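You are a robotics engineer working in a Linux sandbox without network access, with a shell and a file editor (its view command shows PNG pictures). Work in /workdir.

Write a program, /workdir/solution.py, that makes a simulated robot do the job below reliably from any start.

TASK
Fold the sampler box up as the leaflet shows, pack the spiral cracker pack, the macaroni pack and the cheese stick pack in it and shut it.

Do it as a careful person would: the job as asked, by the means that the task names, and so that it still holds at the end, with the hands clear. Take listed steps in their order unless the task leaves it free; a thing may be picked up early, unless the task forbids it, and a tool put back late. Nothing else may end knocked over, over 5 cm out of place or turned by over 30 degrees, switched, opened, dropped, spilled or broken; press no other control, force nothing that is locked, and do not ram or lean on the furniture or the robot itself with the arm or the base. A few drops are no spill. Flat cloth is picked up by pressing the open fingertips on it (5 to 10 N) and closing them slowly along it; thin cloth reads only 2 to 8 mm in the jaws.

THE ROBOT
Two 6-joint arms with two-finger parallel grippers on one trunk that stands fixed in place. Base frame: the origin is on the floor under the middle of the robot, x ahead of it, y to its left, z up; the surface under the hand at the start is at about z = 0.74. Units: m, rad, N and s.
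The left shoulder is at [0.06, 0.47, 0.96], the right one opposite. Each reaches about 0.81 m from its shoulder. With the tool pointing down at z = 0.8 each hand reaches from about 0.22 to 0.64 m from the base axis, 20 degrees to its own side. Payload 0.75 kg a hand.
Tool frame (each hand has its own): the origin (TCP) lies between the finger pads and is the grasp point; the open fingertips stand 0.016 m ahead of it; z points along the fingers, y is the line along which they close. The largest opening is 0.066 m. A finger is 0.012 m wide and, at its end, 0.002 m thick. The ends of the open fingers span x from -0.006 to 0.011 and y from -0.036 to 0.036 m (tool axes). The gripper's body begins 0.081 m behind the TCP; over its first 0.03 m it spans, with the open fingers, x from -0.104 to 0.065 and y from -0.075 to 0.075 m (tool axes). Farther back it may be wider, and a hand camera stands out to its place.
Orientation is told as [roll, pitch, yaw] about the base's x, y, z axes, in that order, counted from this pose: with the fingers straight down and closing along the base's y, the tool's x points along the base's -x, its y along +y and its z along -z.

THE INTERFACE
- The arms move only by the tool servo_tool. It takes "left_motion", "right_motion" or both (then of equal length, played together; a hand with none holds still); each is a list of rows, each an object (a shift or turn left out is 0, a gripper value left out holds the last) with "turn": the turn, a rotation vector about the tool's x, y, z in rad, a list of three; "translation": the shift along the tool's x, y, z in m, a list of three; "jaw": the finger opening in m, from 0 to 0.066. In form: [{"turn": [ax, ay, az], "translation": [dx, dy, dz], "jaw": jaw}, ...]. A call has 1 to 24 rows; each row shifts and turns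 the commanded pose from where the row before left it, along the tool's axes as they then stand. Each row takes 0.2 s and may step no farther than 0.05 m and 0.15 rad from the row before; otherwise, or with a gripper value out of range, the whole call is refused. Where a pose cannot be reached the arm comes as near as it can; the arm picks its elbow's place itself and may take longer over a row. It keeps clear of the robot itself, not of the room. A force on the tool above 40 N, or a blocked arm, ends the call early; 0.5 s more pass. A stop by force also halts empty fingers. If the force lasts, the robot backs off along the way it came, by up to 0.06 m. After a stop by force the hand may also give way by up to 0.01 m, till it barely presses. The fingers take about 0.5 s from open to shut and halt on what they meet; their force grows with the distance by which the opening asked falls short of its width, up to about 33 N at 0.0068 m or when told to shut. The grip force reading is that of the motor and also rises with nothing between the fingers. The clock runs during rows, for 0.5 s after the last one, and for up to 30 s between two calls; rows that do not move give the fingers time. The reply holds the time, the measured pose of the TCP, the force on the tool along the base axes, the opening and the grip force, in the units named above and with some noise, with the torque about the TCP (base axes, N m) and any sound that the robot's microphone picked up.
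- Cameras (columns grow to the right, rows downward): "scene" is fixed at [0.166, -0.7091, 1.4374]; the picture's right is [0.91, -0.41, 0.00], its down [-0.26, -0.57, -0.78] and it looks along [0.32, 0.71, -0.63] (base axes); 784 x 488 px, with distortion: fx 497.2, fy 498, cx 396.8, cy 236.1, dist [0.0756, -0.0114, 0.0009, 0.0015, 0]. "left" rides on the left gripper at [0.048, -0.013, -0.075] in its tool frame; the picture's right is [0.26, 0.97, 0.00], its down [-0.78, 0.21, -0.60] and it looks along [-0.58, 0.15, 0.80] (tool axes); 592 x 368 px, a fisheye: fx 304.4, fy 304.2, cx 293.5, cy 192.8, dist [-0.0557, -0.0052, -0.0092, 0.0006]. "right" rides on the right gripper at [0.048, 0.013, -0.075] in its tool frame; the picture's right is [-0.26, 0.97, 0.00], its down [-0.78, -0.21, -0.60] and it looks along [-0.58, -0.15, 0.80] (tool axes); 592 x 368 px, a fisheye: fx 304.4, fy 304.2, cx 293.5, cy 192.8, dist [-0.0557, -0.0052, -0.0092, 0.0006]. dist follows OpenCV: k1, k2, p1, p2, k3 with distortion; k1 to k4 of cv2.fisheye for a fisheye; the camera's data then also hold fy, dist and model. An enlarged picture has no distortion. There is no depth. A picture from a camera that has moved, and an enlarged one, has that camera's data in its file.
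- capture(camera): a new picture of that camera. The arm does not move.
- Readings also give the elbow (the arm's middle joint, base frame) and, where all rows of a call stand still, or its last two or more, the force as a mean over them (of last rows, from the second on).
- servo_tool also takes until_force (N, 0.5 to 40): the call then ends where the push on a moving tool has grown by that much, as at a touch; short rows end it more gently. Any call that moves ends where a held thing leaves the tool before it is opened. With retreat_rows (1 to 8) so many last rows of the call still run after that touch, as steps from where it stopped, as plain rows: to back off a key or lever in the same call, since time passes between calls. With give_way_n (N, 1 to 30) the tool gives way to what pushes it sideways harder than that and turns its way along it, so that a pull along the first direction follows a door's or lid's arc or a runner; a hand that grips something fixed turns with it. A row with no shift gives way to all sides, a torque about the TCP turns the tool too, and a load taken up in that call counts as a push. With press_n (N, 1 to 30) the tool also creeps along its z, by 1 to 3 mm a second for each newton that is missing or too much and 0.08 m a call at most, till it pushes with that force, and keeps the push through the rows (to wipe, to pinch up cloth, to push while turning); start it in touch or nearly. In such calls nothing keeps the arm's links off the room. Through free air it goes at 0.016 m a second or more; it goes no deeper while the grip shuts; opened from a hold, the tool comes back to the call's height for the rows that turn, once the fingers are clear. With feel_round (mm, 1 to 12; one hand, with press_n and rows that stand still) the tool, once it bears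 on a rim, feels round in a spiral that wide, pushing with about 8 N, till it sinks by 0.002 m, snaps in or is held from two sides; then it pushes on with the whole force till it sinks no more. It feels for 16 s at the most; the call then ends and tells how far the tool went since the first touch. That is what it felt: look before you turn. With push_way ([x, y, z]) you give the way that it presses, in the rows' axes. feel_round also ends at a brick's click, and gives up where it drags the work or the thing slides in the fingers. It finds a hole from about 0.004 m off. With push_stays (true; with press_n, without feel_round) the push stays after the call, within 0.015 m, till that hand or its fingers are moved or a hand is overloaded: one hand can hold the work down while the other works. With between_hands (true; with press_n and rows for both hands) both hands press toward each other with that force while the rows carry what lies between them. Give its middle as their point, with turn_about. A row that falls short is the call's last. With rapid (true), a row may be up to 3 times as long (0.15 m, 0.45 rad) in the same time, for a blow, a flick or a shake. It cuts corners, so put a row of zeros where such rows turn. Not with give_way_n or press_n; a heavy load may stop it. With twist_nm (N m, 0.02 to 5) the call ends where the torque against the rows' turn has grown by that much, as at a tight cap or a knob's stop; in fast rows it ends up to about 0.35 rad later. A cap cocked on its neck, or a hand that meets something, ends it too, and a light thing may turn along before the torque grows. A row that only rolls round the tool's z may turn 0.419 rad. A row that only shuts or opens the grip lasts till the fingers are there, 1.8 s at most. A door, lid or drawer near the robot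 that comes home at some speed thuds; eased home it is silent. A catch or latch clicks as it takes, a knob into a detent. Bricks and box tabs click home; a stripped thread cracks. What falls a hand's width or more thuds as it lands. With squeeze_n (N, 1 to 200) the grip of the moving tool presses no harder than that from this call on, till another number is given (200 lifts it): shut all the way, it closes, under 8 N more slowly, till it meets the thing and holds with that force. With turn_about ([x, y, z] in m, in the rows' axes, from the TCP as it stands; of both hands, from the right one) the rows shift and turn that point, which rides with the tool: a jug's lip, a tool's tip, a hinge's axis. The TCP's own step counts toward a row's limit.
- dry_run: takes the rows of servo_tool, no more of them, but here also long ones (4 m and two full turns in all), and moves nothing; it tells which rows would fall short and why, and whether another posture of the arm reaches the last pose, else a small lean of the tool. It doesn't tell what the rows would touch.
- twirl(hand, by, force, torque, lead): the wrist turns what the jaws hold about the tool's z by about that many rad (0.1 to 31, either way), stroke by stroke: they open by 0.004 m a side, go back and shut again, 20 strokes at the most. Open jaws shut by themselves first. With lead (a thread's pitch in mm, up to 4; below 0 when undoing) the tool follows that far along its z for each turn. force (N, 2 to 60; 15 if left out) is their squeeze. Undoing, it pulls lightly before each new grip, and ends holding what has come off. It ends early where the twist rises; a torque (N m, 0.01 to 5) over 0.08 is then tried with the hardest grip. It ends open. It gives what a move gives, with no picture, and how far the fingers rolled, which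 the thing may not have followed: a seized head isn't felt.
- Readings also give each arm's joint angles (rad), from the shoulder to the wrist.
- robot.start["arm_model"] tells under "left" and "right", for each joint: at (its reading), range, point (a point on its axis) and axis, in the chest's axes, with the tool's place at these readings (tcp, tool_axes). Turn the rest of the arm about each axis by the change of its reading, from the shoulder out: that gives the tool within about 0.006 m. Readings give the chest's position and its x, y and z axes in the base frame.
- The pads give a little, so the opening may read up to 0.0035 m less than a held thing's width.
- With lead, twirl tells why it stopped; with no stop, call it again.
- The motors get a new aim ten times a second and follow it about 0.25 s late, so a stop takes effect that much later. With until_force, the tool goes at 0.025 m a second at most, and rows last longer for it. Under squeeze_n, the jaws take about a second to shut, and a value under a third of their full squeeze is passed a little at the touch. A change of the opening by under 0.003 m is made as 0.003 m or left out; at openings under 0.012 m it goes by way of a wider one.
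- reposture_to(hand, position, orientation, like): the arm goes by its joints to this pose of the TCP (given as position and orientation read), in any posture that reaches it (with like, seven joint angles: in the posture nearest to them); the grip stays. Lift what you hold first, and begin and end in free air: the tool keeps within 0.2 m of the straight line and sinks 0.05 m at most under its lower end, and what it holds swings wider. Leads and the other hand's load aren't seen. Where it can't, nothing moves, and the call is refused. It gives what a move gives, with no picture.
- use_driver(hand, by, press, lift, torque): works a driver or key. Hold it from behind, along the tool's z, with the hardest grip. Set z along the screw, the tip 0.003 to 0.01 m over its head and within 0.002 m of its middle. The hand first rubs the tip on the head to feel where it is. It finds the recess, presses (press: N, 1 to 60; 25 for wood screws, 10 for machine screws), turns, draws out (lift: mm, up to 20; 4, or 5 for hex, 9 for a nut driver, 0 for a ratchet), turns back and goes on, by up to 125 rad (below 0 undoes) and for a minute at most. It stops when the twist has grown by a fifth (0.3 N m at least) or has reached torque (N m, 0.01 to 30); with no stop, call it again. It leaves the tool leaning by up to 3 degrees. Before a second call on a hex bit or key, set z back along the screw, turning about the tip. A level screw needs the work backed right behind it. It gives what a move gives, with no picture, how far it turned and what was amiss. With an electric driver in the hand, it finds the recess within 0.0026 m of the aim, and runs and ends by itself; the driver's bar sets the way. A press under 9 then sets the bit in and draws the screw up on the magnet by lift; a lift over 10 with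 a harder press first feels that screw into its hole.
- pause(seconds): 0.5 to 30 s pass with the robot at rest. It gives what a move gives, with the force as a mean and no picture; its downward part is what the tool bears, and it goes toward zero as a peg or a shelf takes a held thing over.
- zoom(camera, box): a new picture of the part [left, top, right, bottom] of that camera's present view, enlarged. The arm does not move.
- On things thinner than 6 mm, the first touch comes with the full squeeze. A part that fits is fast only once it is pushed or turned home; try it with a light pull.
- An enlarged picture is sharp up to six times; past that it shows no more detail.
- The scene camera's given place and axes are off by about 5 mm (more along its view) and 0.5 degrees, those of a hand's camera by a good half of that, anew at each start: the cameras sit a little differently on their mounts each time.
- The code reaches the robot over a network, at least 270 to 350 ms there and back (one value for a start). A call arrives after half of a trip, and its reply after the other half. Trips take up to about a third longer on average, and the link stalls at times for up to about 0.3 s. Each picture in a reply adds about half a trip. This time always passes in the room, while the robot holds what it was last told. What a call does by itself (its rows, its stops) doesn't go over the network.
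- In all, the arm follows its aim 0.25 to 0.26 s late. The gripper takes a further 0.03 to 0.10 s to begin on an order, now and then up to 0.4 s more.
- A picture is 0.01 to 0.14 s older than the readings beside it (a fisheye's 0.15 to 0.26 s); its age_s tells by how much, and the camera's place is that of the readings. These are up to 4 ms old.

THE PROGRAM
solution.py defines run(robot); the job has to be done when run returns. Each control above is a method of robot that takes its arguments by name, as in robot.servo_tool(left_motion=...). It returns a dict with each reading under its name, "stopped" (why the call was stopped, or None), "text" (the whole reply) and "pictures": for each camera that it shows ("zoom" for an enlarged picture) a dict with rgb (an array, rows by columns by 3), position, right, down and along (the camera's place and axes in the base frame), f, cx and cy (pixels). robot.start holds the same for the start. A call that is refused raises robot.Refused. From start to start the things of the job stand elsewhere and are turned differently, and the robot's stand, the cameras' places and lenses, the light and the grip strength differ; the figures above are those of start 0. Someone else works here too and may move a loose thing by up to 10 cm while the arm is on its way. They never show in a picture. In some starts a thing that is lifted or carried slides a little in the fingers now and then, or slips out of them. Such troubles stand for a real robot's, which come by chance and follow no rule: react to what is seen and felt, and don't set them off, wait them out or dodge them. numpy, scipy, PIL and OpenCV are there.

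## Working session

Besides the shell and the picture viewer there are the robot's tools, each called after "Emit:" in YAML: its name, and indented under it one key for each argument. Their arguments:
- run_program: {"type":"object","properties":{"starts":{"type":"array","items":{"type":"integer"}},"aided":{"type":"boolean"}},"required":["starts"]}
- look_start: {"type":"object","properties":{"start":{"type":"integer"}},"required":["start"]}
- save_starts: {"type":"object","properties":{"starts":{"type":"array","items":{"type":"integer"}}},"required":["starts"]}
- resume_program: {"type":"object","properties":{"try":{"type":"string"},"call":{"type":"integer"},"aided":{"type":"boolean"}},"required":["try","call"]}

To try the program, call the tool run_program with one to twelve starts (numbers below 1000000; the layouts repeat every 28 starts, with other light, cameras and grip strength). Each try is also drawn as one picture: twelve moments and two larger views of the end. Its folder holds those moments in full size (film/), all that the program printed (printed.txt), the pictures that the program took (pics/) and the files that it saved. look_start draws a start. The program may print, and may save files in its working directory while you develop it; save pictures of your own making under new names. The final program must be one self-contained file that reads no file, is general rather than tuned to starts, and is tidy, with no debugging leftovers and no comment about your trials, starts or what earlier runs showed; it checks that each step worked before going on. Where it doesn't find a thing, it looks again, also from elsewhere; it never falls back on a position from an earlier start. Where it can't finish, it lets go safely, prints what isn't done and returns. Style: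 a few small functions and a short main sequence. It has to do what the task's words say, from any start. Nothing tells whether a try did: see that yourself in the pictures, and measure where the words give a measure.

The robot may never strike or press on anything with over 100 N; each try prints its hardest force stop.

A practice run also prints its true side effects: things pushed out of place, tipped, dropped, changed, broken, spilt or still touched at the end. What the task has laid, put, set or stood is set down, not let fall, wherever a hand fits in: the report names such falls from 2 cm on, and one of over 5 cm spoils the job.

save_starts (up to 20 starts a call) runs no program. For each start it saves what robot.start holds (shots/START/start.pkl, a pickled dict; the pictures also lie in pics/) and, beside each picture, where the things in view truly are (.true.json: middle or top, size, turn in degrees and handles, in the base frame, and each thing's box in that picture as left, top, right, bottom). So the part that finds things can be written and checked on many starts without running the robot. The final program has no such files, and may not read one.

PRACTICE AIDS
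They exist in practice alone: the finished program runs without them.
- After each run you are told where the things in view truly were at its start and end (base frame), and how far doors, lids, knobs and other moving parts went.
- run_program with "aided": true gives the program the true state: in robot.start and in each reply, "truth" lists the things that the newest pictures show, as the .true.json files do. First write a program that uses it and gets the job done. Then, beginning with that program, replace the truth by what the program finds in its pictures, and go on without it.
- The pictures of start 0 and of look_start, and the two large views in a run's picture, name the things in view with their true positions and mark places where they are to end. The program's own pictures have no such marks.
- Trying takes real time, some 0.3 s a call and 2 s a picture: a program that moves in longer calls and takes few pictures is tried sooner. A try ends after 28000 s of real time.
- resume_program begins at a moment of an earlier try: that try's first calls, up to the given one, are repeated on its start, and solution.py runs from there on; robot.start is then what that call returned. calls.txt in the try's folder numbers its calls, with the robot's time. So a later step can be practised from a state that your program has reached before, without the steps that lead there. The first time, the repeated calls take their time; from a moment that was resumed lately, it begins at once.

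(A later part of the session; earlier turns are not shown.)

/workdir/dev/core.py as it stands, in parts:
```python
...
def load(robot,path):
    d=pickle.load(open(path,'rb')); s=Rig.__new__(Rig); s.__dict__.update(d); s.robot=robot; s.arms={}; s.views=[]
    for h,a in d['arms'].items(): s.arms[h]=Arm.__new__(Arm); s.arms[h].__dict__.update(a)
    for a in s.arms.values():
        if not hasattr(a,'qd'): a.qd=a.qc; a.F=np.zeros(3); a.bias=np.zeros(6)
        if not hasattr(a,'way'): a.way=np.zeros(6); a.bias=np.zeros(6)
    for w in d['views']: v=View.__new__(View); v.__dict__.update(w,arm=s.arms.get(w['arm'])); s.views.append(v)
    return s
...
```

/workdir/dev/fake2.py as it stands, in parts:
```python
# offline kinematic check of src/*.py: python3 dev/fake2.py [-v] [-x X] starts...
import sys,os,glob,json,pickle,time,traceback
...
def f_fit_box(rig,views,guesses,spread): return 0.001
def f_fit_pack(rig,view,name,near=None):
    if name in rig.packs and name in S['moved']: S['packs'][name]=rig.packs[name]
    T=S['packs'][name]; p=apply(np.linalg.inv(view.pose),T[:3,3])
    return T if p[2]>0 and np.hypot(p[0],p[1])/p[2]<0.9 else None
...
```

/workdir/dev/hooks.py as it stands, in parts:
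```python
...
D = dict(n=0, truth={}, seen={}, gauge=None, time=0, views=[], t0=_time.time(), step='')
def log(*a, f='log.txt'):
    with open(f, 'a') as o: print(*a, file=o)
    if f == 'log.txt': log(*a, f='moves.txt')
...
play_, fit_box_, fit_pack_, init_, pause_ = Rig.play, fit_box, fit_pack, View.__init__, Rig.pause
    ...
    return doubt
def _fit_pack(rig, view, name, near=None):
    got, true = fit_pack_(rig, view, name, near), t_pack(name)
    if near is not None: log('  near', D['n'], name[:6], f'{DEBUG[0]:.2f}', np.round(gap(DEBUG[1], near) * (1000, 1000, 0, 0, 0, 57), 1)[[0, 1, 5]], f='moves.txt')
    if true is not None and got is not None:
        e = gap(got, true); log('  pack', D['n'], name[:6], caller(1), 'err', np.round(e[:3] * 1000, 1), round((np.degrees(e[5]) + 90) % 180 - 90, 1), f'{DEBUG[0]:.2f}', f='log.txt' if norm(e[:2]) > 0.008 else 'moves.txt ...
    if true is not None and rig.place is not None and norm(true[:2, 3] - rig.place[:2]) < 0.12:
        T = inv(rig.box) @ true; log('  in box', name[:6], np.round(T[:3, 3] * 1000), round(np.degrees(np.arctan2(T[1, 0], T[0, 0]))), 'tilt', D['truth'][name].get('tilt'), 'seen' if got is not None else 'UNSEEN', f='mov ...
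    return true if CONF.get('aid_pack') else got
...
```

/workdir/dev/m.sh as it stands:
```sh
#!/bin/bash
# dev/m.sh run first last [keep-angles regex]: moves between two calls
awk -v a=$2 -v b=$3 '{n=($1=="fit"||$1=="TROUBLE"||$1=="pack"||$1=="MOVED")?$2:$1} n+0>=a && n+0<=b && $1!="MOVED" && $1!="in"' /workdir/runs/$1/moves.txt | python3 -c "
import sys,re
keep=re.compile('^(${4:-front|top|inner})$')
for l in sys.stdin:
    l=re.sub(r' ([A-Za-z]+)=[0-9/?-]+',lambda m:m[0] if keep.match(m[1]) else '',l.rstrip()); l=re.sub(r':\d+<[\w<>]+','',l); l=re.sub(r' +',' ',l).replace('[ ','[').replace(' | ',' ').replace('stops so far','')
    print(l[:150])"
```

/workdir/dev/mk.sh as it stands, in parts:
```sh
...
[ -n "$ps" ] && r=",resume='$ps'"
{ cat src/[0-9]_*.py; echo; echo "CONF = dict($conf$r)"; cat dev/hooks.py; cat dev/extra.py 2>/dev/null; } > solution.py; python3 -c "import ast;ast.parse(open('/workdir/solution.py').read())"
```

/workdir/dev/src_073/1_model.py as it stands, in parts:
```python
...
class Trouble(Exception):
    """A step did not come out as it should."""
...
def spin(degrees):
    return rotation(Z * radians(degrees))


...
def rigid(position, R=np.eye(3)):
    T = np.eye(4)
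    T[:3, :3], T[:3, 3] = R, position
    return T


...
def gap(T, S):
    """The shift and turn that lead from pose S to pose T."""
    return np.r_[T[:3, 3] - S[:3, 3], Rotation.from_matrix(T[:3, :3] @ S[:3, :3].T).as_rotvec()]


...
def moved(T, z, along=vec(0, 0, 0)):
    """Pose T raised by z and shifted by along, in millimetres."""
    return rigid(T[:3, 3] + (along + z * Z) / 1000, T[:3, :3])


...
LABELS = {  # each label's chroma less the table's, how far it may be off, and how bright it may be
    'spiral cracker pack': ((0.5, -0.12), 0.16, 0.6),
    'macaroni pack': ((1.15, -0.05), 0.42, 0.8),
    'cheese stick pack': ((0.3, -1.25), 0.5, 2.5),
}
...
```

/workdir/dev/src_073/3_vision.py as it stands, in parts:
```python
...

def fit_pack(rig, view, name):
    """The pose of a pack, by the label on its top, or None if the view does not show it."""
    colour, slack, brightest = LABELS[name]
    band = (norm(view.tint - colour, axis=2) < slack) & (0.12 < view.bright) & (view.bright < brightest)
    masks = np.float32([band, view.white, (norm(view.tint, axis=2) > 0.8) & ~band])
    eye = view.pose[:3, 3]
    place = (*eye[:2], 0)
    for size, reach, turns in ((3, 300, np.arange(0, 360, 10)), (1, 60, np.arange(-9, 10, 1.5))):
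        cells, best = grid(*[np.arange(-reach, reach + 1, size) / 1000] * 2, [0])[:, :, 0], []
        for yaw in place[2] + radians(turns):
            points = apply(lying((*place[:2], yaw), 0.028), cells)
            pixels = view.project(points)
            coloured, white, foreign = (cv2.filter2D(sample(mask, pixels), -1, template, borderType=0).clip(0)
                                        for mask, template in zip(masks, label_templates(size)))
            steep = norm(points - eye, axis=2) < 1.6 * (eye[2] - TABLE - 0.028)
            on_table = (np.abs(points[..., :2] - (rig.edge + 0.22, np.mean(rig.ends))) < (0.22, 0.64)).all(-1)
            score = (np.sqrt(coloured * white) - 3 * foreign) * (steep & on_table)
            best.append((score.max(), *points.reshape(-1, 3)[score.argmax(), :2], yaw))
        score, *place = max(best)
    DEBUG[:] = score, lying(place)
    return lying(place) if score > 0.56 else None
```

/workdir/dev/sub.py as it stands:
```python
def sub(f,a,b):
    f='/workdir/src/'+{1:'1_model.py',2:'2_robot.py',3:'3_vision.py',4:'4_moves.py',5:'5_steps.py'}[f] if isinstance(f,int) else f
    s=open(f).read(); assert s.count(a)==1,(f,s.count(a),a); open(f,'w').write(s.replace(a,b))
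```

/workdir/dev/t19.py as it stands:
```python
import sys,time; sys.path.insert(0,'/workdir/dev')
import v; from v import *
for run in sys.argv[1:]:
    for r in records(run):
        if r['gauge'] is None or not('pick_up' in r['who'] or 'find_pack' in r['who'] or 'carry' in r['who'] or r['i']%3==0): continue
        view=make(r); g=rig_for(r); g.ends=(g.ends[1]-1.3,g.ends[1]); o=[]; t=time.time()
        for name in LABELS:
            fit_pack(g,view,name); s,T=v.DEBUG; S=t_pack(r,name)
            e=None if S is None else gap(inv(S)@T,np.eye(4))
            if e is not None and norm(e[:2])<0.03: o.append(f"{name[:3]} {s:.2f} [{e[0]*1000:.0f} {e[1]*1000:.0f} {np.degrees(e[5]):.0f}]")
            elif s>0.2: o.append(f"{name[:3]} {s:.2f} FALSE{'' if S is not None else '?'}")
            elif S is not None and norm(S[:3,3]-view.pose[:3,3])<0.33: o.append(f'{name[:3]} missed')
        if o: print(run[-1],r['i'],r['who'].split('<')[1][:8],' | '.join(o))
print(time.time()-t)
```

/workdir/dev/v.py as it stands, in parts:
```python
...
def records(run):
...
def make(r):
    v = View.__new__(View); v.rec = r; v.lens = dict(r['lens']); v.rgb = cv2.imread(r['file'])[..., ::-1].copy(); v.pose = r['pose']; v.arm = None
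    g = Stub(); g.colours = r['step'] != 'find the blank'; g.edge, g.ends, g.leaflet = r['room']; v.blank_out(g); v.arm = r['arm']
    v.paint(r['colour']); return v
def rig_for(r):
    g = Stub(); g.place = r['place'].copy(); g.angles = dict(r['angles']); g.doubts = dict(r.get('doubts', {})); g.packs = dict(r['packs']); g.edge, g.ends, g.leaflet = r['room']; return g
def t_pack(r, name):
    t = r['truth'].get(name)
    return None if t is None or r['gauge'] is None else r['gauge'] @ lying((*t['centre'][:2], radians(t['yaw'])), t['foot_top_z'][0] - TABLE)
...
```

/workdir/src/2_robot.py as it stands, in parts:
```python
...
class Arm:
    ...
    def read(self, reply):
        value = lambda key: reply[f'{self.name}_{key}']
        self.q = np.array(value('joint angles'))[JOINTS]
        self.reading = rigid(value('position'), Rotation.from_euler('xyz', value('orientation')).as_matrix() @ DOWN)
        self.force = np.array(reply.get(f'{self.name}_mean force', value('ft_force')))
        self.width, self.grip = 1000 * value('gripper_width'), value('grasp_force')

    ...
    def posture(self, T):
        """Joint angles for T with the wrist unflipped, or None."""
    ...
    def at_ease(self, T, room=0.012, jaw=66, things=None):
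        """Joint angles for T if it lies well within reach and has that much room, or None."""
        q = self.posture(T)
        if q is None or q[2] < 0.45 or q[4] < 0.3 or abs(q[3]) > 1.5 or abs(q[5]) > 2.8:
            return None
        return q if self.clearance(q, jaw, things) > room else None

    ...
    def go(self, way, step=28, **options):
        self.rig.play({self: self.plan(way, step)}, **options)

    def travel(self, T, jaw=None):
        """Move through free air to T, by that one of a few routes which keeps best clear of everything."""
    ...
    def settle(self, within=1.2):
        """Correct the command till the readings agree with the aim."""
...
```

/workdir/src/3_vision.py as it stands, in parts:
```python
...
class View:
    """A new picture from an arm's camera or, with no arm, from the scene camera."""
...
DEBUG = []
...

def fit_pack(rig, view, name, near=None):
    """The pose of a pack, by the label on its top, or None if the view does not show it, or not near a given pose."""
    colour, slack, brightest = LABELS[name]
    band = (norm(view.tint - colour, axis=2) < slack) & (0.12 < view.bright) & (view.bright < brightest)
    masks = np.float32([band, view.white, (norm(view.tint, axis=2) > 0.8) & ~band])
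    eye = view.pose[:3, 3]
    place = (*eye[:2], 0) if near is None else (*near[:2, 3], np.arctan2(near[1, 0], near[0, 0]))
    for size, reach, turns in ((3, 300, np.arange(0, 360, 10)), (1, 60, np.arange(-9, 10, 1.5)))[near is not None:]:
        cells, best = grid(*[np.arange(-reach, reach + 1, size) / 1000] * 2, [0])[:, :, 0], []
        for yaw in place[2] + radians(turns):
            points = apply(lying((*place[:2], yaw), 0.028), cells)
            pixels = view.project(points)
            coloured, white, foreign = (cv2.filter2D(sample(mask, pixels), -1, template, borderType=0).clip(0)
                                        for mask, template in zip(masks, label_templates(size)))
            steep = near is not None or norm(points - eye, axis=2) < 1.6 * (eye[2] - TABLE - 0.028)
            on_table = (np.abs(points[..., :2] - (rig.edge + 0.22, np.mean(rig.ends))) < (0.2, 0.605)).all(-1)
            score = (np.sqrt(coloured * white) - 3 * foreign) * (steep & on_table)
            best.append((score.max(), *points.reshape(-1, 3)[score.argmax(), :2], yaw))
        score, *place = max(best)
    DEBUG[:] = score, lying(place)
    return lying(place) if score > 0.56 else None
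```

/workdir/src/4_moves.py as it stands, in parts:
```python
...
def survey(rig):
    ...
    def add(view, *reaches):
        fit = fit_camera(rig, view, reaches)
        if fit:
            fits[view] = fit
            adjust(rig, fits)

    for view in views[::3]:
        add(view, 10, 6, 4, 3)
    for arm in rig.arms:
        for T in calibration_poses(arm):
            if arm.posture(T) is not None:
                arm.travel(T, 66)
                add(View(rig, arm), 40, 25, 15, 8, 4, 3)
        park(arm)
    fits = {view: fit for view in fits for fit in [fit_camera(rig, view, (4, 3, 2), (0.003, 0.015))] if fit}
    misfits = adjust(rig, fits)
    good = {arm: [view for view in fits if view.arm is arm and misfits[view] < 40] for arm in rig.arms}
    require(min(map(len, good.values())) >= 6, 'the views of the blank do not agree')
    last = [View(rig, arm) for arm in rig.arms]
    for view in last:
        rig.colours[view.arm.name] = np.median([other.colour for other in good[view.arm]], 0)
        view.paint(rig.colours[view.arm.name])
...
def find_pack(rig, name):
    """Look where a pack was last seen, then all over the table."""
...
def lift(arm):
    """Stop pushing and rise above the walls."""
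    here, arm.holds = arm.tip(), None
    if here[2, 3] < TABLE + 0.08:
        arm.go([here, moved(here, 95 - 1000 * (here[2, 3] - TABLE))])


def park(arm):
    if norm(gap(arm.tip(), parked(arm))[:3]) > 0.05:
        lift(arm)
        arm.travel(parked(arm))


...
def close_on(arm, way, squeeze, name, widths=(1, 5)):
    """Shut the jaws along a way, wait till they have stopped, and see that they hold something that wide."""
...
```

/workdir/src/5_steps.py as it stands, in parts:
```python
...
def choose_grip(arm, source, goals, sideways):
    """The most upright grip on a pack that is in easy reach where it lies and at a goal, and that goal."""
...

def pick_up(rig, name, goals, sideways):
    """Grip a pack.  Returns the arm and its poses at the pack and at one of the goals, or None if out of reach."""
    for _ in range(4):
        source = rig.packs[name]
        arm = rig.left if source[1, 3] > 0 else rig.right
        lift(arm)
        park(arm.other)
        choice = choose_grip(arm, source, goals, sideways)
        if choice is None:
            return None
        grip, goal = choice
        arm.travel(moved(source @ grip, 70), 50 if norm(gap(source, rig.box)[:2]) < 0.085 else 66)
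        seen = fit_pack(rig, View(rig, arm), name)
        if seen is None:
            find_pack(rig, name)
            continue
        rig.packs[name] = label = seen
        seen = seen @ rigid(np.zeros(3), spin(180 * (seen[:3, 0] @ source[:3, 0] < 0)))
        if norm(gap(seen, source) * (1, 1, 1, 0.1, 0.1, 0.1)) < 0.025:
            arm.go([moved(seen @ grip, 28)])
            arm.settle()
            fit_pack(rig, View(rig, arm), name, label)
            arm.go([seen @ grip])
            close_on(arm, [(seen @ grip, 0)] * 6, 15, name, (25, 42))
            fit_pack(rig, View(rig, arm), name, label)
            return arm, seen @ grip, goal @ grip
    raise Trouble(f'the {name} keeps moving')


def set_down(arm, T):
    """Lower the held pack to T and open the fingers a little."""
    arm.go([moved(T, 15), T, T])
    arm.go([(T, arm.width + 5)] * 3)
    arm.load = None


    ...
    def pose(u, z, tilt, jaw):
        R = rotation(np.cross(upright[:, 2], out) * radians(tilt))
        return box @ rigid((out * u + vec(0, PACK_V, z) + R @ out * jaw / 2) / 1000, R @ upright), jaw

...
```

```bash
cd /workdir && dev/m.sh 075_start26 254 270; echo; dev/m.sh 075_start23 314 342; dev/m.sh 075_start23 362 403
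```

```text
254 raise_front l[-0 116 117] e[-0 -1 0] F[-0 -1 -2] w19.9 g0 front=47 inner=35 (388,34,0.5)
255 travel l[-71 147 140] e[1 -2 3] F[2 -4 -2] w65.9 g0 inner=35 (388,34,0.5)
 fit 256 inspect 0.5 m238 w0.03 m238 w0.03 err [-0.6 0.3 -0.3] front=47/- inner=37/35
257 travel l[46 161 115] e[1 -2 -0] F[-4 2 1] w56.0 g0 front=47 inner=35 (388,34,0.5)
 fit 258 locate FAIL m86 w0.12 err [0.1 -0.2 -0.3]
259 travel l[1 -12 144] e[-1 -2 -3] F[-8 7 -1] w65.9 g0 inner=35 (388,34,0.5)
 fit 260 inspect 1.2 m91 w0.00 m91 w0.00 err [-0.2 4.4 -0.3]
261 travel l[43 156 114] e[-2 -2 -1] F[5 -3 -1] w56.0 g0 front=47 inner=35 (388,34,0.5)
262 roll_inner_wall l[47 67 44] e[2 -2 5] F[-4 3 5] w36.7 g1 front=86 top=11 inner=101 (388,34,0.6)
263 roll_inner_wall l[49 70 32] e[4 -9 12] F[-3 2 9] w15.4 g17 front=90 top=24 inner=135 (388,34,0.6)
264 roll_inner_wall l[49 70 33] e[0 -0 1] F[-6 7 2] w14.6 g16 front=91 top=26 inner=134 (388,34,0.6)
265 roll_inner_wall l[49 70 33] e[0 0 -1] F[-7 7 1] w14.4 g16 front=91 top=27 inner=134 (388,34,0.6)
266 roll_inner_wall l[49 70 32] e[0 0 -1] F[-7 7 4] w14.3 g14 front=91 top=29 inner=133 (388,34,0.6)
267 roll_inner_wall l[49 71 31] e[0 0 -1] F[-6 6 6] w14.1 g15 front=91 top=30 inner=133 (388,34,0.6)
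268 roll_inner_wall l[50 86 100] e[1 1 -1] F[6 -6 -2] w65.9 g0 front=52 top=14 inner=77 (388,34,0.5)
 TROUBLE 268 the fingers do not hold the double wall roll_inner_wall:1500 front=52 top=14 inner=77
269 withdraw l[50 88 97] e[-0 2 -2] F[7 -6 -1] w65.9 g0 front=52 top=14 inner=77 (388,34,0.5)
270 withdraw l[57 89 135] e[1 3 -4] F[-0 -1 -2] w65.9 g0 front=52 top=14 inner=77 (388,34,0.5)

314 stand_up l[0 161 9] e[0 -0 0] F[4 -4 -3] w66.0 g0 inner=21 (387,37,0.5)
315 stand_up l[6 107 42] e[6 6 1] F[-5 8 2] w66.0 g0 front=9 top=13 inner=69 (387,37,0.5)
316 close_on l[4 143 37] e[4 2 1] F[3 -3 -0] w2.6 g23 front=6 top=8 inner=70 (387,37,0.6)
317 raise_front l[4 71 89] e[4 5 -1] F[-6 11 1] w2.1 g23 front=88 inner=25 (387,37,0.6)
319 raise_front l[1 117 117] e[1 -0 1] F[0 -0 -2] w20.0 g0 front=50 inner=32 (388,37,0.6)
320 travel l[-68 152 138] e[3 2 1] F[4 -5 -2] w65.6 g0 inner=32 (388,37,0.5)
 fit 321 inspect 0.6 m162 w0.00 m162 w0.00 err [-1.3 0.5 0.3] front=50/- inner=34/32
322 travel l[46 160 116] e[1 -2 2] F[-5 2 0] w56.2 g0 front=50 inner=32 (388,37,0.6)
 fit 323 locate 0.7 m108 w0.00 err [0.1 -0.7 -0.2]
324 roll_inner_wall l[48 67 45] e[3 -1 5] F[-5 4 5] w36.6 g0 front=91 top=13 inner=92 (388,37,0.4)
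326 roll_inner_wall l[52 75 32] e[7 -4 12] F[-2 2 10] w14.7 g19 r[2 -113 3] e[1 -0 -1] F[0 -0 23] w43.6 g0 front=91 top=23 inner=136 (389,37,0.1)
326 roll_inner_wall l[52 75 32] e[7 -4 12] F[-2 2 10] w14.7 g19 front=91 top=23 inner=136 (389,37,0.1)
327 roll_inner_wall l[52 75 32] e[-0 0 0] F[-0 0 2] w14.2 g17 front=91 top=26 inner=135 (389,37,0.1)
328 roll_inner_wall l[51 75 31] e[-1 0 -0] F[4 -4 2] w13.9 g17 front=91 top=28 inner=134 (389,37,0.1)
329 roll_inner_wall l[52 75 32] e[1 0 0] F[7 -5 3] w13.6 g16 front=91 top=29 inner=133 (389,37,0.1)
330 roll_inner_wall l[52 76 31] e[-0 0 -0] F[5 -4 3] w13.4 g16 front=91 top=30 inner=133 (389,37,0.1)
331 lift r[1 -116 90] e[-1 -3 -5] F[-1 -1 -4] w44.0 g0 front=91 top=31 inner=132 (389,37,0.1)
332 travel r[-56 73 120] e[-1 -1 -7] F[-3 -9 1] w0.0 g18 front=91 top=32 inner=132 (389,37,0.3)
 fit 333 locate 0.5 m94 w0.00 err [-0.8 1.5 0.6] top=60/32 inner=119/132
334 press r[-54 74 60] e[1 -0 -4] F[1 2 1] w0.0 g18 front=91 top=33 inner=132 (389,37,0.5)
335 settle r[-54 73 59] e[1 -1 -5] F[2 9 -2] w0.0 g18 front=91 top=33 inner=132 (389,37,0.5)
336 settle r[-53 72 63] e[2 -2 -1] F[5 9 -3] w0.0 g18 front=91 top=33 inner=131 (388,37,0.3)
337 settle r[-58 74 62] e[-3 0 -2] F[1 3 -4] w0.0 g18 front=91 top=34 inner=131 (388,37,0.3)
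338 bear r[-59 74 57] e[-4 0 0] F[1 2 12] w0.0 g18 front=91 top=36 inner=131 (388,37,0.3)
339 bear r[-59 74 56] e[-4 -0 -1] F[-1 -1 18] w0.0 g18 front=91 top=41 inner=129 (388,37,0.1)
340 press_tabs_home l[51 76 31] e[-0 1 -1] F[3 -3 -1] w11.8 g5 front=90 top=44 inner=126 (388,37,-0.0)
341 bear r[-59 74 57] e[-4 -0 -0] F[-2 -6 33] w0.0 g18 front=90 top=44 inner=126 (388,37,-0.2)
342 press_tabs_home l[52 76 31] e[0 1 -1] F[4 -3 -2] w12.0 g3 front=90 top=52 inner=119 (388,37,-0.2)
362 press_tabs_home l[49 76 26] e[-3 2 -6] F[2 -1 -1] w9.7 g8 front=90 top=70 inner=109 (386,38,-1.5)
363 press_tabs_home l[49 76 20] e[-3 2 -12] F[3 -3 13] w9.8 g9 front=90 top=70 inner=109 (386,38,-1.5)
364 press_tabs_home l[48 78 19] e[-3 3 -13] F[0 0 19] w8.6 g23 front=90 top=70 inner=110 (386,39,-1.4)
365 press_tabs_home l[49 76 24] e[-3 2 -7] F[-0 0 -4] w14.9 g1 front=90 top=70 inner=108 (387,40,-0.4)
366 press_tabs_home r[-88 37 135] e[-2 -1 1] F[2 6 -1] w0.0 g17 front=89 top=61 inner=106 (387,39,-0.9)
367 roll_inner_wall l[51 91 93] e[0 1 -4] F[2 -3 -2] w66.0 g0 front=52 top=39 inner=77 (388,38,-0.7)
 TROUBLE 367 the tabs do not click home press_tabs_home:1500 front=52 top=39 inner=77
368 withdraw l[52 90 93] e[1 -1 -1] F[-1 -0 2] w66.0 g0 front=52 top=39 inner=77 (388,38,-0.7)
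369 withdraw l[57 92 130] e[-1 -0 -3] F[1 -1 -4] w66.0 g0 front=52 top=39 inner=77 (388,38,-0.7)
370 travel l[-84 384 259] e[-2 0 -1] F[3 -2 1] w66.0 g0 front=52 top=39 inner=77 (388,38,-0.7)
371 withdraw r[-94 36 136] e[-4 -0 1] F[3 8 -2] w20.0 g0 front=52 top=39 inner=77 (388,38,-0.7)
372 withdraw r[-107 20 169] e[-4 -0 0] F[2 7 -1] w20.0 g0 front=52 top=39 inner=77 (388,38,-0.7)
373 travel r[-100 -451 262] e[-5 5 2] F[3 2 1] w20.0 g0 front=52 top=39 inner=77 (388,38,-0.7)
374 travel l[-0 -11 144] e[-1 -2 -2] F[-6 6 0] w66.0 g0 front=52 top=39 inner=77 (388,38,-0.7)
 fit 375 inspect 0.5 m133 w0.00 m134 w0.00 err [-0.7 -2. 0.1] front=50/52 top=39/39 inner=72?/77
376 travel l[-94 384 259] e[-3 0 -1] F[3 -2 2] w66.0 g0 front=52 top=39 inner=77 (388,38,-0.7)
377 travel r[-2 -109 77] e[-2 3 3] F[-4 -5 1] w44.0 g0 inner=77 (388,38,-0.7)
 fit 378 locate 0.4 m40 w0.00 err [0. -1.3 -0.1] inner=72?/77
379 press r[-2 -112 12] e[-2 -0 1] F[-3 -4 1] w44.0 g0 (388,38,-0.7)
380 settle r[0 -111 10] e[0 1 -0] F[-3 -3 2] w44.0 g0 (388,38,-0.7)
381 bear r[1 -112 2] e[1 -0 -1] F[1 1 26] w43.7 g0 (388,38,-0.7)
382 travel l[44 100 89] e[-1 -3 -0] F[-4 3 2] w66.0 g0 front=52 top=39 inner=77 (388,38,-0.7)
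 fit 383 locate 1.0 m104 w0.01 err [0.3 -2.1 -0.1] inner=75/77
384 roll_inner_wall l[48 71 39] e[3 3 -1] F[-4 5 2] w36.3 g1 front=84 top=41 inner=79 (388,38,-0.6)
385 roll_inner_wall l[49 79 22] e[4 1 2] F[-5 5 5] w8.3 g17 front=90 top=59 inner=120 (388,38,-0.6)
386 roll_inner_wall l[49 80 21] e[0 0 -1] F[-7 5 9] w8.3 g18 front=90 top=60 inner=120 (388,38,-0.6)
387 lift r[1 -111 94] e[0 0 -1] F[-0 -1 -3] w44.0 g0 front=90 top=60 inner=120 (388,38,-0.7)
388 travel r[-57 73 122] e[-2 -1 -5] F[-4 -9 0] w0.0 g18 front=90 top=60 inner=119 (388,37,-0.9)
 fit 389 locate 0.7 m67 w0.00 err [-1.3 0.9 0.1]
390 press r[-55 72 62] e[-0 -2 -2] F[-0 -0 2] w0.0 g18 front=90 top=60 inner=119 (388,37,-0.9)
391 settle r[-55 73 63] e[-0 -1 -1] F[-2 -7 1] w0.0 g18 front=90 top=60 inner=119 (388,37,-0.9)
392 bear r[-55 74 55] e[-0 -0 -2] F[-1 -3 13] w0.0 g18 front=90 top=60 inner=119 (388,37,-0.9)
393 bear r[-55 74 55] e[0 0 -2] F[-0 -0 18] w0.0 g18 front=90 top=61 inner=118 (388,37,-0.9)
394 press_tabs_home l[51 78 21] e[0 0 -1] F[-5 4 -3] w8.9 g6 front=90 top=68 inner=112 (388,38,-0.9)
395 bear r[-54 76 55] e[1 2 -2] F[0 -4 34] w0.0 g18 front=90 top=69 inner=111 (388,38,-1.1)
396 press_tabs_home l[52 78 21] e[1 0 -0] F[-5 4 -3] w9.5 g4 front=90 top=70 inner=109 (388,38,-1.1)
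397 press_tabs_home l[49 80 9] e[-2 2 -13] F[4 -4 12] w9.0 g9 front=90 top=71 inner=109 (389,39,-0.4)
398 press_tabs_home l[50 80 9] e[-2 3 -13] F[6 -5 20] w8.5 g23 front=90 top=71 inner=109 (389,39,-0.4)
399 press_tabs_home l[47 82 4] e[0 0 0] F[-1 1 0] w15.8 g0 front=90 top=63 inner=109 (390,44,0.5)
400 roll_inner_wall l[45 99 69] e[-2 2 -5] F[6 -5 -2] w65.8 g0 front=55 top=40 inner=78 (390,43,0.3)
 TROUBLE 400 stopped in row 2 (right hand): the force on the tool passed its limit at 40 N (the readings are from after the stop); the commanded pose 
401 withdraw l[44 100 66] e[-1 0 -2] F[1 -1 1] w65.8 g0 front=55 top=40 inner=78 (390,43,0.3)
402 withdraw l[50 100 104] e[-3 2 -4] F[-0 -1 -2] w65.8 g0 front=55 top=40 inner=78 (390,43,0.3)
403 travel l[-94 382 258] e[-3 0 -2] F[2 -0 2] w65.8 g0 front=55 top=40 inner=78 (390,43,0.3)
```

```bash
cd /workdir && for d in runs/075_start* runs/074_start3[34678] runs/074_start40; do echo "== $d"; grep -E "^[0-9]+ (press_tabs_home|roll_inner_wall)" $d/moves.txt | python3 -c "
import sys,re
o=[]
for l in sys.stdin:
    t=re.search(r'top=(\d+) inner=(\d+)',l); w=re.search(r' w([\d.]+)',l); p=re.search(r'([lr])\[(-?\d+) (-?\d+) (-?\d+)\]',l)
    if t: o.append(('R' if 'roll' in l.split()[1][:5] else '')+f'{t[1]}'+(f'/{t[2]}w{float(w[1]):.0f}v{p[3]}z{p[4]}' if 'roll' in l.split()[1][:5] else f'z{p[4]}' if p[1]=='l' else '')+('*' if 'click' in l else ''))
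print(' '.join(o))"; done
```

```text
== runs/075_start13
R16/86w38v65z46 R31/133w12v73z31 R31/133w12v73z31 R40/130w11v74z31 R44/128w10v75z30 59z30 70z30 71z19 71z18 72z26 84z27* 95z18 95z18 95z25 95z26 95z25 95z23 95z25 94 R94/86w41v75z93
== runs/075_start14
R16/92w37v68z44 R33/132w13v77z30 R46/128w10v78z30 59z31 71z32 93z19* 94z18 94z24 94z25 94z25 94z24 94z27 93 R93/86w40v77z93
== runs/075_start15
R16/92w37v66z44 R31/133w13v74z31 R31/133w13v74z31 R37/130w12v74z31 R46/128w10v75z32 58z31 70z30 71z20 71z20 72z25 72z26 95z24* 95z21 95z25 95z25 95z18 95z17 95z25 95 R93/86w40v78z94
== runs/075_start16
R16/93w38v68z43 R36/131w12v77z29 R36/131w12v77z29 R47/127w9v78z29 60z28 70z29 71z16 71z15 72z24 86z25* 94z17 95z16 95z24 95z24 95z23 95z22 95z24 94 R94/86w41v79z88
== runs/075_start17
R16/89w36v65z45 R30/134w13v72z31 R36/131w12v72z30 R40/129w12v73z30 R49/126w9v74z30 59z28 69z28 71z20 71z20 70z23 70z25 70z24 71z24 72z23 80z24* 94z21 94z21 95z20 95z21 95z21 95z21 95z19 94 R93/86w40v73z88
== runs/075_start18
R16/90w36v67z45 R32/132w13v75z32 R39/129w12v76z32 R51/125w9v77z30 60z31 71z31 95z18* 95z18 95z27 95z27 95z27 95z25 95z26 94 R94/86w40v74z94
== runs/075_start19
R17/92w36v66z44 R34/132w13v73z27 R43/128w11v73z28 R51/125w9v74z26 60z26 69z25 71z18 71z18 72z20 72z20 90z18* 94z16 94z17 94z18 94z16 94z16 94z20 93 R93/86w40v79z85
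== runs/075_start21

== runs/075_start22
R13/90w37v65z46 R26/135w14v73z30 R26/135w14v73z30 R29/134w14v73z29 R30/133w14v73z29 R31/132w13v73z29 R32/132w13v73z29 58z30 70z30 71z22 71z21 72z24 80z25* 94z22 94z20 94z24 94z24 94z23 94z20 94z24 93 R93/86w39v78z91
== runs/075_start23
R13/92w37v67z45 R23/136w15v75z32 R23/136w15v75z32 R26/135w14v75z32 R28/134w14v75z31 R29/133w14v75z32 R30/133w13v76z31 44z31 52z31 70z19 70z19 70z26 70z26 70z21 70z21 70z25 70z26 70z20 70z20 70z26 70z26 70z19 70z19 70z25 70z26 70z19 70z18 70z25 70z26 70z20 70z19 70z24 61 R39/77w66v91z93 R41/79w36v71z39 R59/120w8v79z22 R60/120w8v80z21 68z21 70z21 71z9 71z9 63z4 R40/78w66v99z69 R42/79w36v71z38 R59/120w8v78z23 R60/120w8v79z23 68z23 70z23 71z11 71z11 72z18 72z19 94z14* 94z8 94z18 94z19 94z10 94z10 94z19 93 R93/86w40v76z86
== runs/075_start26
R11/101w37v67z44 R24/135w15v70z32 R26/134w15v70z33 R27/134w14v70z33 R29/133w14v70z32 R30/133w14v71z31 R14/77w66v86z100 R17/97w36v68z41 R41/129w12v77z26 R51/124w10v79z25 67z23 87z20 94z14 94z14 95z17 93 R93/86w40v76z81
== runs/075_start37
R16/88w37v65z45 R27/134w15v72z29 R39/130w11v73z29 R50/126w9v74z29 59z28 70z30 71z18 71z17 70z26 70z26 70z18 70z17 72z24 80z24* 94z21 94z18 95z22 95z23 95z23 95z21 95z22 94 R94/86w40v74z93
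== runs/074_start33
R11/97w37v68z44 R30/133w14v76z30 R30/133w14v76z30 R30/133w14v76z30 R37/130w12v77z30 R41/128w11v77z30 R46/126w10v78z29 60z28 83z28* 95z20 95z20 95z27 95z27 95z27 95z26 95z26 94 R94/86w40v81z95
== runs/074_start34
R19/90w37v68z42 R36/131w12v77z29 R36/131w12v77z29 R45/127w10v77z28 59z28 71z29 94z23* 94z16 95z24 95z25 95z16 95z16 95z21 94 R94/86w40v78z89
== runs/074_start36
R15/93w36v66z44 R34/132w13v75z30 R34/132w13v75z30 R45/128w10v76z31 59z30 82z31 95z20 95z20 95z24 94 R94/86w40v75z93
== runs/074_start37
R14/89w37v66z46 R27/134w14v74z32 R27/134w14v74z32 R32/132w12v74z34 R34/131w12v74z35 R36/130w12v75z34 R38/130w12v75z33 59z32 70z31 71z17 71z17 72z26 86z26* 93z19 94z18 94z27 94z27 94z18 94z19 94z25 93 R93/86w40v77z95
== runs/074_start38
R14/92w37v67z45 R28/134w14v74z30 R28/134w14v74z30 R38/130w12v75z30 R46/127w10v76z32 59z32 61z32 70z22 71z21 72z27 72z30 94z19* 94z18 95z26 95z27 95z19 95z19 95z25 94 R93/86w40v76z94
== runs/074_start40
R17/92w36v67z44 R35/132w12v75z30 R48/126w9v77z30 59z32 70z30 71z15 71z15 72z23 86z23* 93z17 94z16 94z22 94z22 94z22 94z21 95z25 93 R93/86w40v74z90
```

```bash
cd /workdir && dev/m.sh 075_start16 424 438 x; dev/m.sh 075_start22 423 430 x; echo; grep -h "drag:1077" runs/075_start*/moves.txt | grep -v STOP | sed -E 's/\|.*\(/(/; s/drag:1077<bring_box//; s/ w0.. g[0-9]+//g' | awk '{print}' | cut -c1-140 | grep -E "F\[[^]]* (3[0-9])\]" | head -20
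```

```text
424 travel r[1 -200 71] e[1 -0 -2] F[-4 -4 2] w65.9 g0 (376,35,-0.6)
 fit 425 locate 0.5 m73 w0.00 err [-0.1 -1.1 -0.2]
426 drag l[-1 -9 2] e[-1 1 -1] F[2 0 17] w0.0 g24 r[0 -200 3] e[0 0 -1] F[-0 -1 16] w0.0 g23 (376,35,-0.6)
427 drag l[-12 -14 3] e[0 0 0] F[4 -3 3] w0.0 g24 r[-15 -204 3] e[0 0 0] F[4 2 -0] w0.0 g0 (383,36,-1.0)
428 drag l[-15 -10 89] e[-4 4 -4] F[0 -1 -3] w0.0 g24 r[-20 -208 89] e[-5 -4 -4] F[-0 -1 -4] w0.0 g0 (383,36,-1.0)
429 travel r[-97 -460 261] e[-5 -0 1] F[3 2 1] w0.0 g0 (383,36,-1.0)
430 travel l[-9 -10 144] e[-7 0 -3] F[6 -5 -2] w65.9 g0 (383,36,-1.0)
 fit 431 inspect 0.5 m129 w0.00 m128 w0.00 err [0.4 -0.7 0.3]
432 travel l[-96 381 261] e[-8 -2 1] F[3 -2 1] w65.9 g0 (383,36,-1.0)
433 travel l[-5 -13 69] e[-5 -3 -4] F[-5 5 1] w65.9 g0 (383,36,-1.0)
434 travel r[-4 -202 69] e[-4 -2 -5] F[-5 -3 1] w65.5 g0 (383,36,-1.0)
 fit 435 locate 0.6 m74 w0.00 err [-0.8 -1.3 -0.4]
436 drag l[-4 -9 3] e[-4 1 -1] F[-1 2 22] w0.0 g23 r[-3 -202 2] e[-3 -2 -1] F[-1 -5 23] w0.0 g23 (383,36,-1.0)
437 drag l[11 -8 3] e[-4 -3 -0] F[-9 5 14] w0.0 g24 r[15 -197 3] e[-2 -2 -1] F[-9 -6 14] w0.0 g23 (411,43,0.0)
438 drag l[-5 -11 88] e[-1 2 -5] F[0 1 -3] w0.0 g24 r[-6 -204 88] e[-3 -2 -4] F[-1 -1 -3] w0.0 g23 (412,43,0.1)
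423 travel r[-1 -197 74] e[-1 3 0] F[-5 -3 1] w66.0 g0 (385,36,-0.1)
 fit 424 locate 1.1 m46 w0.00 err [1.3 -1.8 0.1]
425 drag l[-4 -11 2] e[-4 -1 -2] F[-0 -1 17] w0.0 g18 r[-1 -200 3] e[-1 -0 -1] F[-3 -1 19] w0.0 g19 (385,36,-0.2)
426 drag l[-6 -14 4] e[0 0 0] F[5 -4 2] w0.0 g18 r[-5 -203 3] e[0 0 0] F[5 3 1] w0.3 g1 (396,38,-0.6)
427 drag l[-11 -12 89] e[-5 2 -5] F[0 0 -3] w0.0 g19 r[-10 -206 91] e[-5 -3 -3] F[-1 0 -3] w0.0 g0 (395,38,-0.4)
428 travel r[-102 -460 260] e[-2 -1 -0] F[4 1 2] w0.0 g0 (395,38,-0.4)
429 travel l[-11 -9 142] e[-9 1 -5] F[4 -6 -1] w65.6 g0 (395,38,-0.4)
 fit 430 inspect 0.6 m106 w0.00 m106 w0.00 err [1.4 0.3 0.4]
```

```bash
cd /workdir && cat > dev/t32.py <<'E'
import sys,time; sys.path.insert(0,'/workdir/dev')
import v as vv; from v import *
good=[];bad=[];steep=[]
for run in sys.argv[1:]:
    for r in records(run):
        if r['gauge'] is None or not('pick_up' in r['who'] or 'find_pack' in r['who']): continue
        view=make(r); g=rig_for(r)
        if r['widths'][r['arm']=='right']<45: continue
        for name in LABELS:
            fit_pack(g,view,name); s,T=vv.DEBUG; S=t_pack(r,name)
            e=None if S is None else gap(inv(S)@T,np.eye(4))
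            ok=e is not None and norm(e[:2])<0.008 and abs((np.degrees(e[5])+90)%180-90)<8
            (good if ok else bad).append((round(float(s),2),r['run'][4:],r['n'],name[:3],r['who'].split('<')[0][:7]))
print('good',len(good),sorted(good)[:14]); print('bad',sorted(bad)[-8:])
E
A="075_start13 075_start15 075_start16 075_start18"; B="075_start23 075_start26 074_start33 074_start34"
python3 dev/t32.py $A > /tmp/a & python3 dev/t32.py $B; wait; cat /tmp/a
python3 - <<'E'
import sys; sys.path.insert(0,'dev')
from sub import sub
sub(3,"masks = np.float32([band, view.white, ","masks = np.float32([band, view.white > view.table * (view.bright < 1.15), ")
E
python3 dev/t32.py $A > /tmp/a & python3 dev/t32.py $B; wait; cat /tmp/a
```

```text
good 88 [(0.58, 'start26', 53, 'spi', 'look:87'), (0.61, 'start33', 470, 'mac', 'look:85'), (0.64, 'start33', 90, 'spi', 'look:85'), (0.64, 'start34', 58, 'spi', 'look:85'), (0.65, 'start23', 67, 'spi', 'look:87'), (0.65, 'start26', 435, 'spi', 'look:87'), (0.65, 'start33', 470, 'spi', 'look:85'), (0.66, 'start23', 53, 'spi', 'look:87'), (0.66, 'start23', 675, 'spi', 'look:87'), (0.67, 'start23', 645, 'spi', 'look:87'), (0.68, 'start26', 461, 'spi', 'look:87'), (0.68, 'start26', 488, 'spi', 'look:87'), (0.68, 'start26', 516, 'spi', 'look:87'), (0.68, 'start33', 517, 'spi', 'look:85')]
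bad [(0.48, 'start34', 46, 'spi', 'look:85'), (0.55, 'start23', 47, 'spi', 'look:87'), (0.55, 'start34', 52, 'spi', 'look:85'), (0.57, 'start23', 596, 'mac', 'look:87'), (0.6, 'start23', 55, 'spi', 'look:87'), (0.61, 'start34', 55, 'che', 'look:85'), (0.62, 'start33', 54, 'spi', 'look:85'), (0.63, 'start33', 75, 'spi', 'pick_up')]
good 102 [(0.3, 'start15', 54, 'che', 'look:87'), (0.33, 'start13', 450, 'mac', 'look:87'), (0.37, 'start15', 62, 'che', 'look:87'), (0.56, 'start13', 440, 'spi', 'pick_up'), (0.59, 'start13', 52, 'spi', 'look:87'), (0.61, 'start16', 46, 'spi', 'look:87'), (0.62, 'start13', 50, 'spi', 'look:87'), (0.64, 'start16', 44, 'spi', 'look:87'), (0.67, 'start18', 543, 'spi', 'look:87'), (0.68, 'start13', 450, 'spi', 'look:87'), (0.68, 'start18', 463, 'spi', 'look:87'), (0.68, 'start18', 514, 'spi', 'look:87'), (0.69, 'start13', 521, 'spi', 'look:87'), (0.69, 'start16', 481, 'spi', 'look:87')]
bad [(0.4, 'start18', 465, 'mac', 'pick_up'), (0.41, 'start13', 457, 'spi', 'pick_up'), (0.41, 'start18', 470, 'mac', 'pick_up'), (0.49, 'start15', 59, 'spi', 'look:87'), (0.58, 'start13', 478, 'mac', 'pick_up'), (0.58, 'start15', 51, 'spi', 'look:87'), (0.61, 'start15', 49, 'spi', 'look:87'), (0.63, 'start18', 56, 'spi', 'look:87')]
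good 90 [(0.14, 'start23', 47, 'mac', 'look:87'), (0.44, 'start34', 55, 'che', 'look:85'), (0.59, 'start26', 53, 'spi', 'look:87'), (0.6, 'start33', 470, 'mac', 'look:85'), (0.61, 'start34', 58, 'spi', 'look:85'), (0.62, 'start26', 435, 'spi', 'look:87'), (0.65, 'start26', 438, 'spi', 'pick_up'), (0.65, 'start26', 461, 'spi', 'look:87'), (0.65, 'start26', 488, 'spi', 'look:87'), (0.65, 'start26', 516, 'spi', 'look:87'), (0.65, 'start33', 90, 'spi', 'look:85'), (0.65, 'start33', 470, 'spi', 'look:85'), (0.65, 'start33', 493, 'spi', 'look:85'), (0.65, 'start33', 517, 'spi', 'look:85')]
bad [(0.2, 'start26', 470, 'spi', 'pick_up'), (0.26, 'start23', 596, 'mac', 'look:87'), (0.27, 'start26', 47, 'spi', 'look:87'), (0.45, 'start23', 47, 'spi', 'look:87'), (0.45, 'start33', 75, 'spi', 'pick_up'), (0.5, 'start23', 55, 'spi', 'look:87'), (0.55, 'start34', 52, 'spi', 'look:85'), (0.61, 'start33', 54, 'spi', 'look:85')]
good 103 [(0.28, 'start15', 54, 'che', 'look:87'), (0.28, 'start15', 480, 'mac', 'look:87'), (0.33, 'start13', 450, 'mac', 'look:87'), (0.34, 'start15', 62, 'che', 'look:87'), (0.51, 'start13', 440, 'spi', 'pick_up'), (0.59, 'start13', 52, 'spi', 'look:87'), (0.6, 'start16', 44, 'spi', 'look:87'), (0.62, 'start13', 50, 'spi', 'look:87'), (0.62, 'start16', 46, 'spi', 'look:87'), (0.63, 'start18', 48, 'spi', 'look:87'), (0.64, 'start18', 488, 'spi', 'look:87'), (0.64, 'start18', 543, 'spi', 'look:87'), (0.65, 'start16', 531, 'spi', 'look:87'), (0.65, 'start18', 50, 'spi', 'look:87')]
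bad [(0.27, 'start15', 49, 'mac', 'look:87'), (0.27, 'start15', 482, 'mac', 'pick_up'), (0.38, 'start15', 49, 'spi', 'look:87'), (0.38, 'start15', 51, 'spi', 'look:87'), (0.4, 'start13', 457, 'spi', 'pick_up'), (0.47, 'start15', 59, 'spi', 'look:87'), (0.56, 'start13', 478, 'mac', 'pick_up'), (0.61, 'start18', 56, 'spi', 'look:87')]
```

```bash
cd /workdir && python3 - <<'E'
import sys; sys.path.insert(0,'dev')
from sub import sub
s=open('src/5_steps.py').read()
a=s.index("def pick_up"); b=s.index("def set_down")
s=s[:a]+'''def still_there(arm, name, slack):
    """Look at a pack anew and tell whether it lies about where it was last seen."""
    rig, last = arm.rig, arm.rig.packs[name]
    seen = fit_pack(rig, View(rig, arm), name)
    if seen is None:
        find_pack(rig, name)
        return False
    rig.packs[name] = seen @ rigid(np.zeros(3), spin(180 * (seen[:3, 0] @ last[:3, 0] < 0)))
    return norm(gap(rig.packs[name], last) * np.repeat((1, 0.1), 3)) < slack


def pick_up(rig, name, goals, sideways):
    """Grip a pack.  Returns the arm and its poses at the pack and at one of the goals, or None if out of reach."""
    for _ in range(6):
        arm = rig.left if rig.packs[name][1, 3] > 0 else rig.right
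        lift(arm)
        park(arm.other)
        choice = choose_grip(arm, rig.packs[name], goals, sideways)
        if choice is None:
            return None
        grip, goal = choice
        at_pack = lambda: rig.packs[name] @ grip
        arm.travel(moved(at_pack(), 70), 50 if norm(gap(at_pack(), rig.box)[:2]) < 0.085 else 66)
        if still_there(arm, name, 0.025):
            arm.go([moved(at_pack(), 28)])
            arm.settle()
            if still_there(arm, name, 0.009):
                arm.go([at_pack()])
                close_on(arm, [(at_pack(), 0)] * 6, 15, name, (25, 42))
                return arm, at_pack(), goal @ grip
    raise Trouble(f'the {name} keeps moving')


'''+s[b:]
open('src/5_steps.py','w').write(s)
sub(3,'''def fit_pack(rig, view, name, near=None):
    """The pose of a pack, by the label on its top, or None if the view does not show it, or not near a given pose."""''','''def fit_pack(rig, view, name):
    """The pose of a pack, by the label on its top, or None if the view does not show it."""''')
sub(3,'''    place = (*eye[:2], 0) if near is None else (*near[:2, 3], np.arctan2(near[1, 0], near[0, 0]))
''','''    place = (*eye[:2], 0)
''')
sub(3,"np.arange(-9, 10, 1.5)))[near is not None:]:","np.arange(-9, 10, 1.5))):")
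sub(3,"steep = near is not None or norm","steep = norm")
sub(3,"if score > 0.56 else","if score > 0.53 else")
sub(4,'''            if arm.posture(T) is not None:
                arm.travel(T, 66)
                add(View(rig, arm), 40, 25, 15, 8, 4, 3)
''','''            with suppress(Trouble):  # a view from as near as the arm gets serves as well
                arm.travel(T, 66)
            add(View(rig, arm), 40, 25, 15, 8, 4, 3)
''')
sub('dev/hooks.py','''def _fit_pack(rig, view, name, near=None):
    got, true = fit_pack_(rig, view, name, near), t_pack(name)
    if near is not None: log('  near', D['n'], name[:6], f'{DEBUG[0]:.2f}', np.round(gap(DEBUG[1], near) * (1000, 1000, 0, 0, 0, 57), 1)[[0, 1, 5]], f='moves.txt')
''','''def _fit_pack(rig, view, name):
    got, true = fit_pack_(rig, view, name), t_pack(name)
''')
E
python3 - <<'E'
import pickle,glob,numpy as np,collections
m=collections.defaultdict(list)
for f in glob.glob('/workdir/runs/07[45]_*/views.pkl'):
    for r in pickle.load(open(f,'rb')):
        if r['arm']: m[(r['step'][:22],r['who'].split(':')[0])].append(round(float(r['q'][2]),2))
for k,v in m.items():
    if max(v)>2.35: print(k,sorted(v)[-6:])
E
sed -i "s/if 'pick_up' in r\['who'\] or/if 'pick_up' in r['who'] or 'still' in r['who'] or/; s/not('pick_up' in r\['who'\] or/not('pick_up' in r['who'] or 'still' in r['who'] or/" dev/t32.py dev/t19.py
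```

```text
('find the blank', 'survey') [2.56, 2.56, 2.56, 2.58, 2.6, 2.7]
('fold the far side up', 'look') [1.96, 2.0, 2.08, 2.15, 2.27, 2.37]
('put the cheese stick p', 'pick_up') [2.26, 2.27, 2.29, 2.37, 2.4, 2.4]
('raise the lid', 'look') [2.25, 2.25, 2.26, 2.36, 2.37, 2.4]
```

```bash
cd /workdir && python3 - <<'E'
import sys; sys.path.insert(0,'dev')
from sub import sub
sub(2,"if q is None or q[2] < 0.45 or q[4] < 0.3","if q is None or not 0.45 < q[2] < 2.5 or q[4] < 0.3")
sub('dev/fake2.py',"def f_fit_pack(rig,view,name,near=None)","def f_fit_pack(rig,view,name)")
E
for d in runs/075_start* runs/074_start3[34678] runs/074_start40; do echo -n "${d:5} "; grep "in box" $d/moves.txt | tail -3 | sed -E 's/  in box //; s/tilt None//; s/\. +/ /g; s/\[ +/[/; s/ seen//' | tr '\n' '|'; grep -E "^[0-9]+ (carry|set_down)" $d/moves.txt | grep -oE " w[0-9.]+ g[0-9]+" | awk '{printf "%s",substr($1,2,2)" "}' | cut -c1-60; echo; done | grep .; cat dev/fa.sh
```

```text
075_start13 spiral [48 -13 3.] -3 tilt 0|macaro [-53 -7 3.] -2 tilt 0|cheese [-2 -10 3.] 180 tilt 0|38 38 38 43 37 37 37 42 37 37 37 42 37 37 37 42 
075_start14 spiral [52 -12 3.] -1 tilt 0|macaro [-48 -7 3.] 0 tilt 0|cheese [1 -8 3.] -179 tilt 0|37 37 37 42 37 37 37 42 37 37 37 42 37 37 37 42 37 37 37 42 
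075_start15 spiral [50 -5 3.] 0 tilt 0|macaro [-52 -9 3.] -1 tilt 0|cheese [-0 -12 3.] 179 tilt 0|37 37 37 42 37 37 37 42 37 37 37 42 37 37 37 42 
075_start16 spiral [49 -11 3.] -1 tilt 0|macaro [-50 -9 3.] 1 tilt 0|cheese [-1 -5 3.] 0 tilt 0|37 37 37 42 37 37 37 42 37 37 37 42 37 37 37 42 37 37 37 42 
075_start17 spiral [50 -10 3.] -3 tilt 0|macaro [-45 -9 3.] 0 tilt 0|cheese [3 -11 3.] 178 tilt 0|37 37 37 42 37 37 37 42 37 37 37 42 37 37 37 42 
075_start18 spiral [51 -8 3.] -1 tilt 0|macaro [-50 -14 3.] 4 tilt 0|cheese [0 -13 3.] -180 tilt 0|37 37 37 42 37 37 37 42 37 37 37 42 
075_start19 spiral [49 -9 3.] -3 tilt 0|macaro [-49 -13 3.] 0 tilt 0|cheese [-0 -9 3.] 179 tilt 0|37 37 37 42 37 37 37 42 37 37 37 42 
075_start21 
075_start22 spiral [52 -9 3.] -1 tilt 0|macaro [-47 -3 3.] -2 tilt 0|cheese [1 -8 3.] 179 tilt 0|37 37 37 42 37 37 37 42 37 37 37 42 37 37 37 42 
075_start23 spiral [51 -13 3.] -2 tilt 0|macaro [-52 -10 3.] 0 tilt 0|cheese [-2 -9 3.] 180 tilt 0|37 37 37 42 38 38 38 43 37 37 37 42 37 37 37 42 37 37 37 42 
075_start26 spiral [49 -5 3.] 180 tilt 0|macaro [-49 -9 3.] 0 tilt 0|cheese [-1 -10 3.] 180 tilt 0|37 37 37 42 37 37 37 42 37 37 37 42 
075_start37 spiral [50 -9 3.] -1 tilt 0|macaro [-49 -7 3.] -2 tilt 0|cheese [-1 -10 3.] -180 tilt 0|37 37 37 42 37 37 37 42 37 37 37 42 
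074_start33 spiral [54 -14 3.] -2 tilt 0|macaro [-49 -4 3.] 0 tilt 0|cheese [1 -10 3.] -180 tilt 0|37 37 37 42 37 37 37 42 37 37 37 42 37 37 37 42 37 37 37 42 
074_start34 spiral [53 -3 3.] 0 tilt 0|macaro [-56 -16 3.] 2 tilt 0|cheese [-3 -15 3.] 1 tilt 0|37 37 37 42 37 37 37 42 37 37 37 42 
074_start36 spiral [51 -12 3.] -3 tilt 0|macaro [-51 -15 3.] 3 tilt 0|cheese [-1 -13 3.] 179 tilt 0|37 37 37 42 37 37 37 42 37 37 37 42 
074_start37 spiral [48 -14 3.] -2 tilt 0|macaro [-52 -7 3.] -1 tilt 0|cheese [-3 -12 3.] 180 tilt 0|37 37 37 42 37 37 37 42 37 37 37 42 
074_start38 spiral [51 -17 3.] -1 tilt 0|macaro [-49 -9 3.] -1 tilt 0|cheese [2 -9 3.] 179 tilt 0|37 37 37 42 37 37 37 42 37 37 37 42 37 37 37 42 
074_start40 spiral [53 -11 3.] -3 tilt 0|macaro [-51 -5 3.] -5 tilt 0|cheese [-1 -12 3.] 179 tilt 0|37 37 37 42 37 37 37 42 37 37 37 42 37 37 37 42 
#!/bin/bash
cd /workdir; cat src/[0-9]_*.py > /tmp/sol.py
(python3 dev/fake2.py $1 $(seq 0 13) > /tmp/f1.txt 2>&1 & python3 dev/fake2.py $1 $(seq 14 27) > /tmp/f2.txt 2>&1; wait); cat /tmp/f1.txt /tmp/f2.txt > /tmp/f.txt
grep -v "robot\|place \[" /tmp/f.txt | sed 's/ the / /g;s/ pack / /;s/a pose is out of//;s/  */ /g' | cut -c1-150
```

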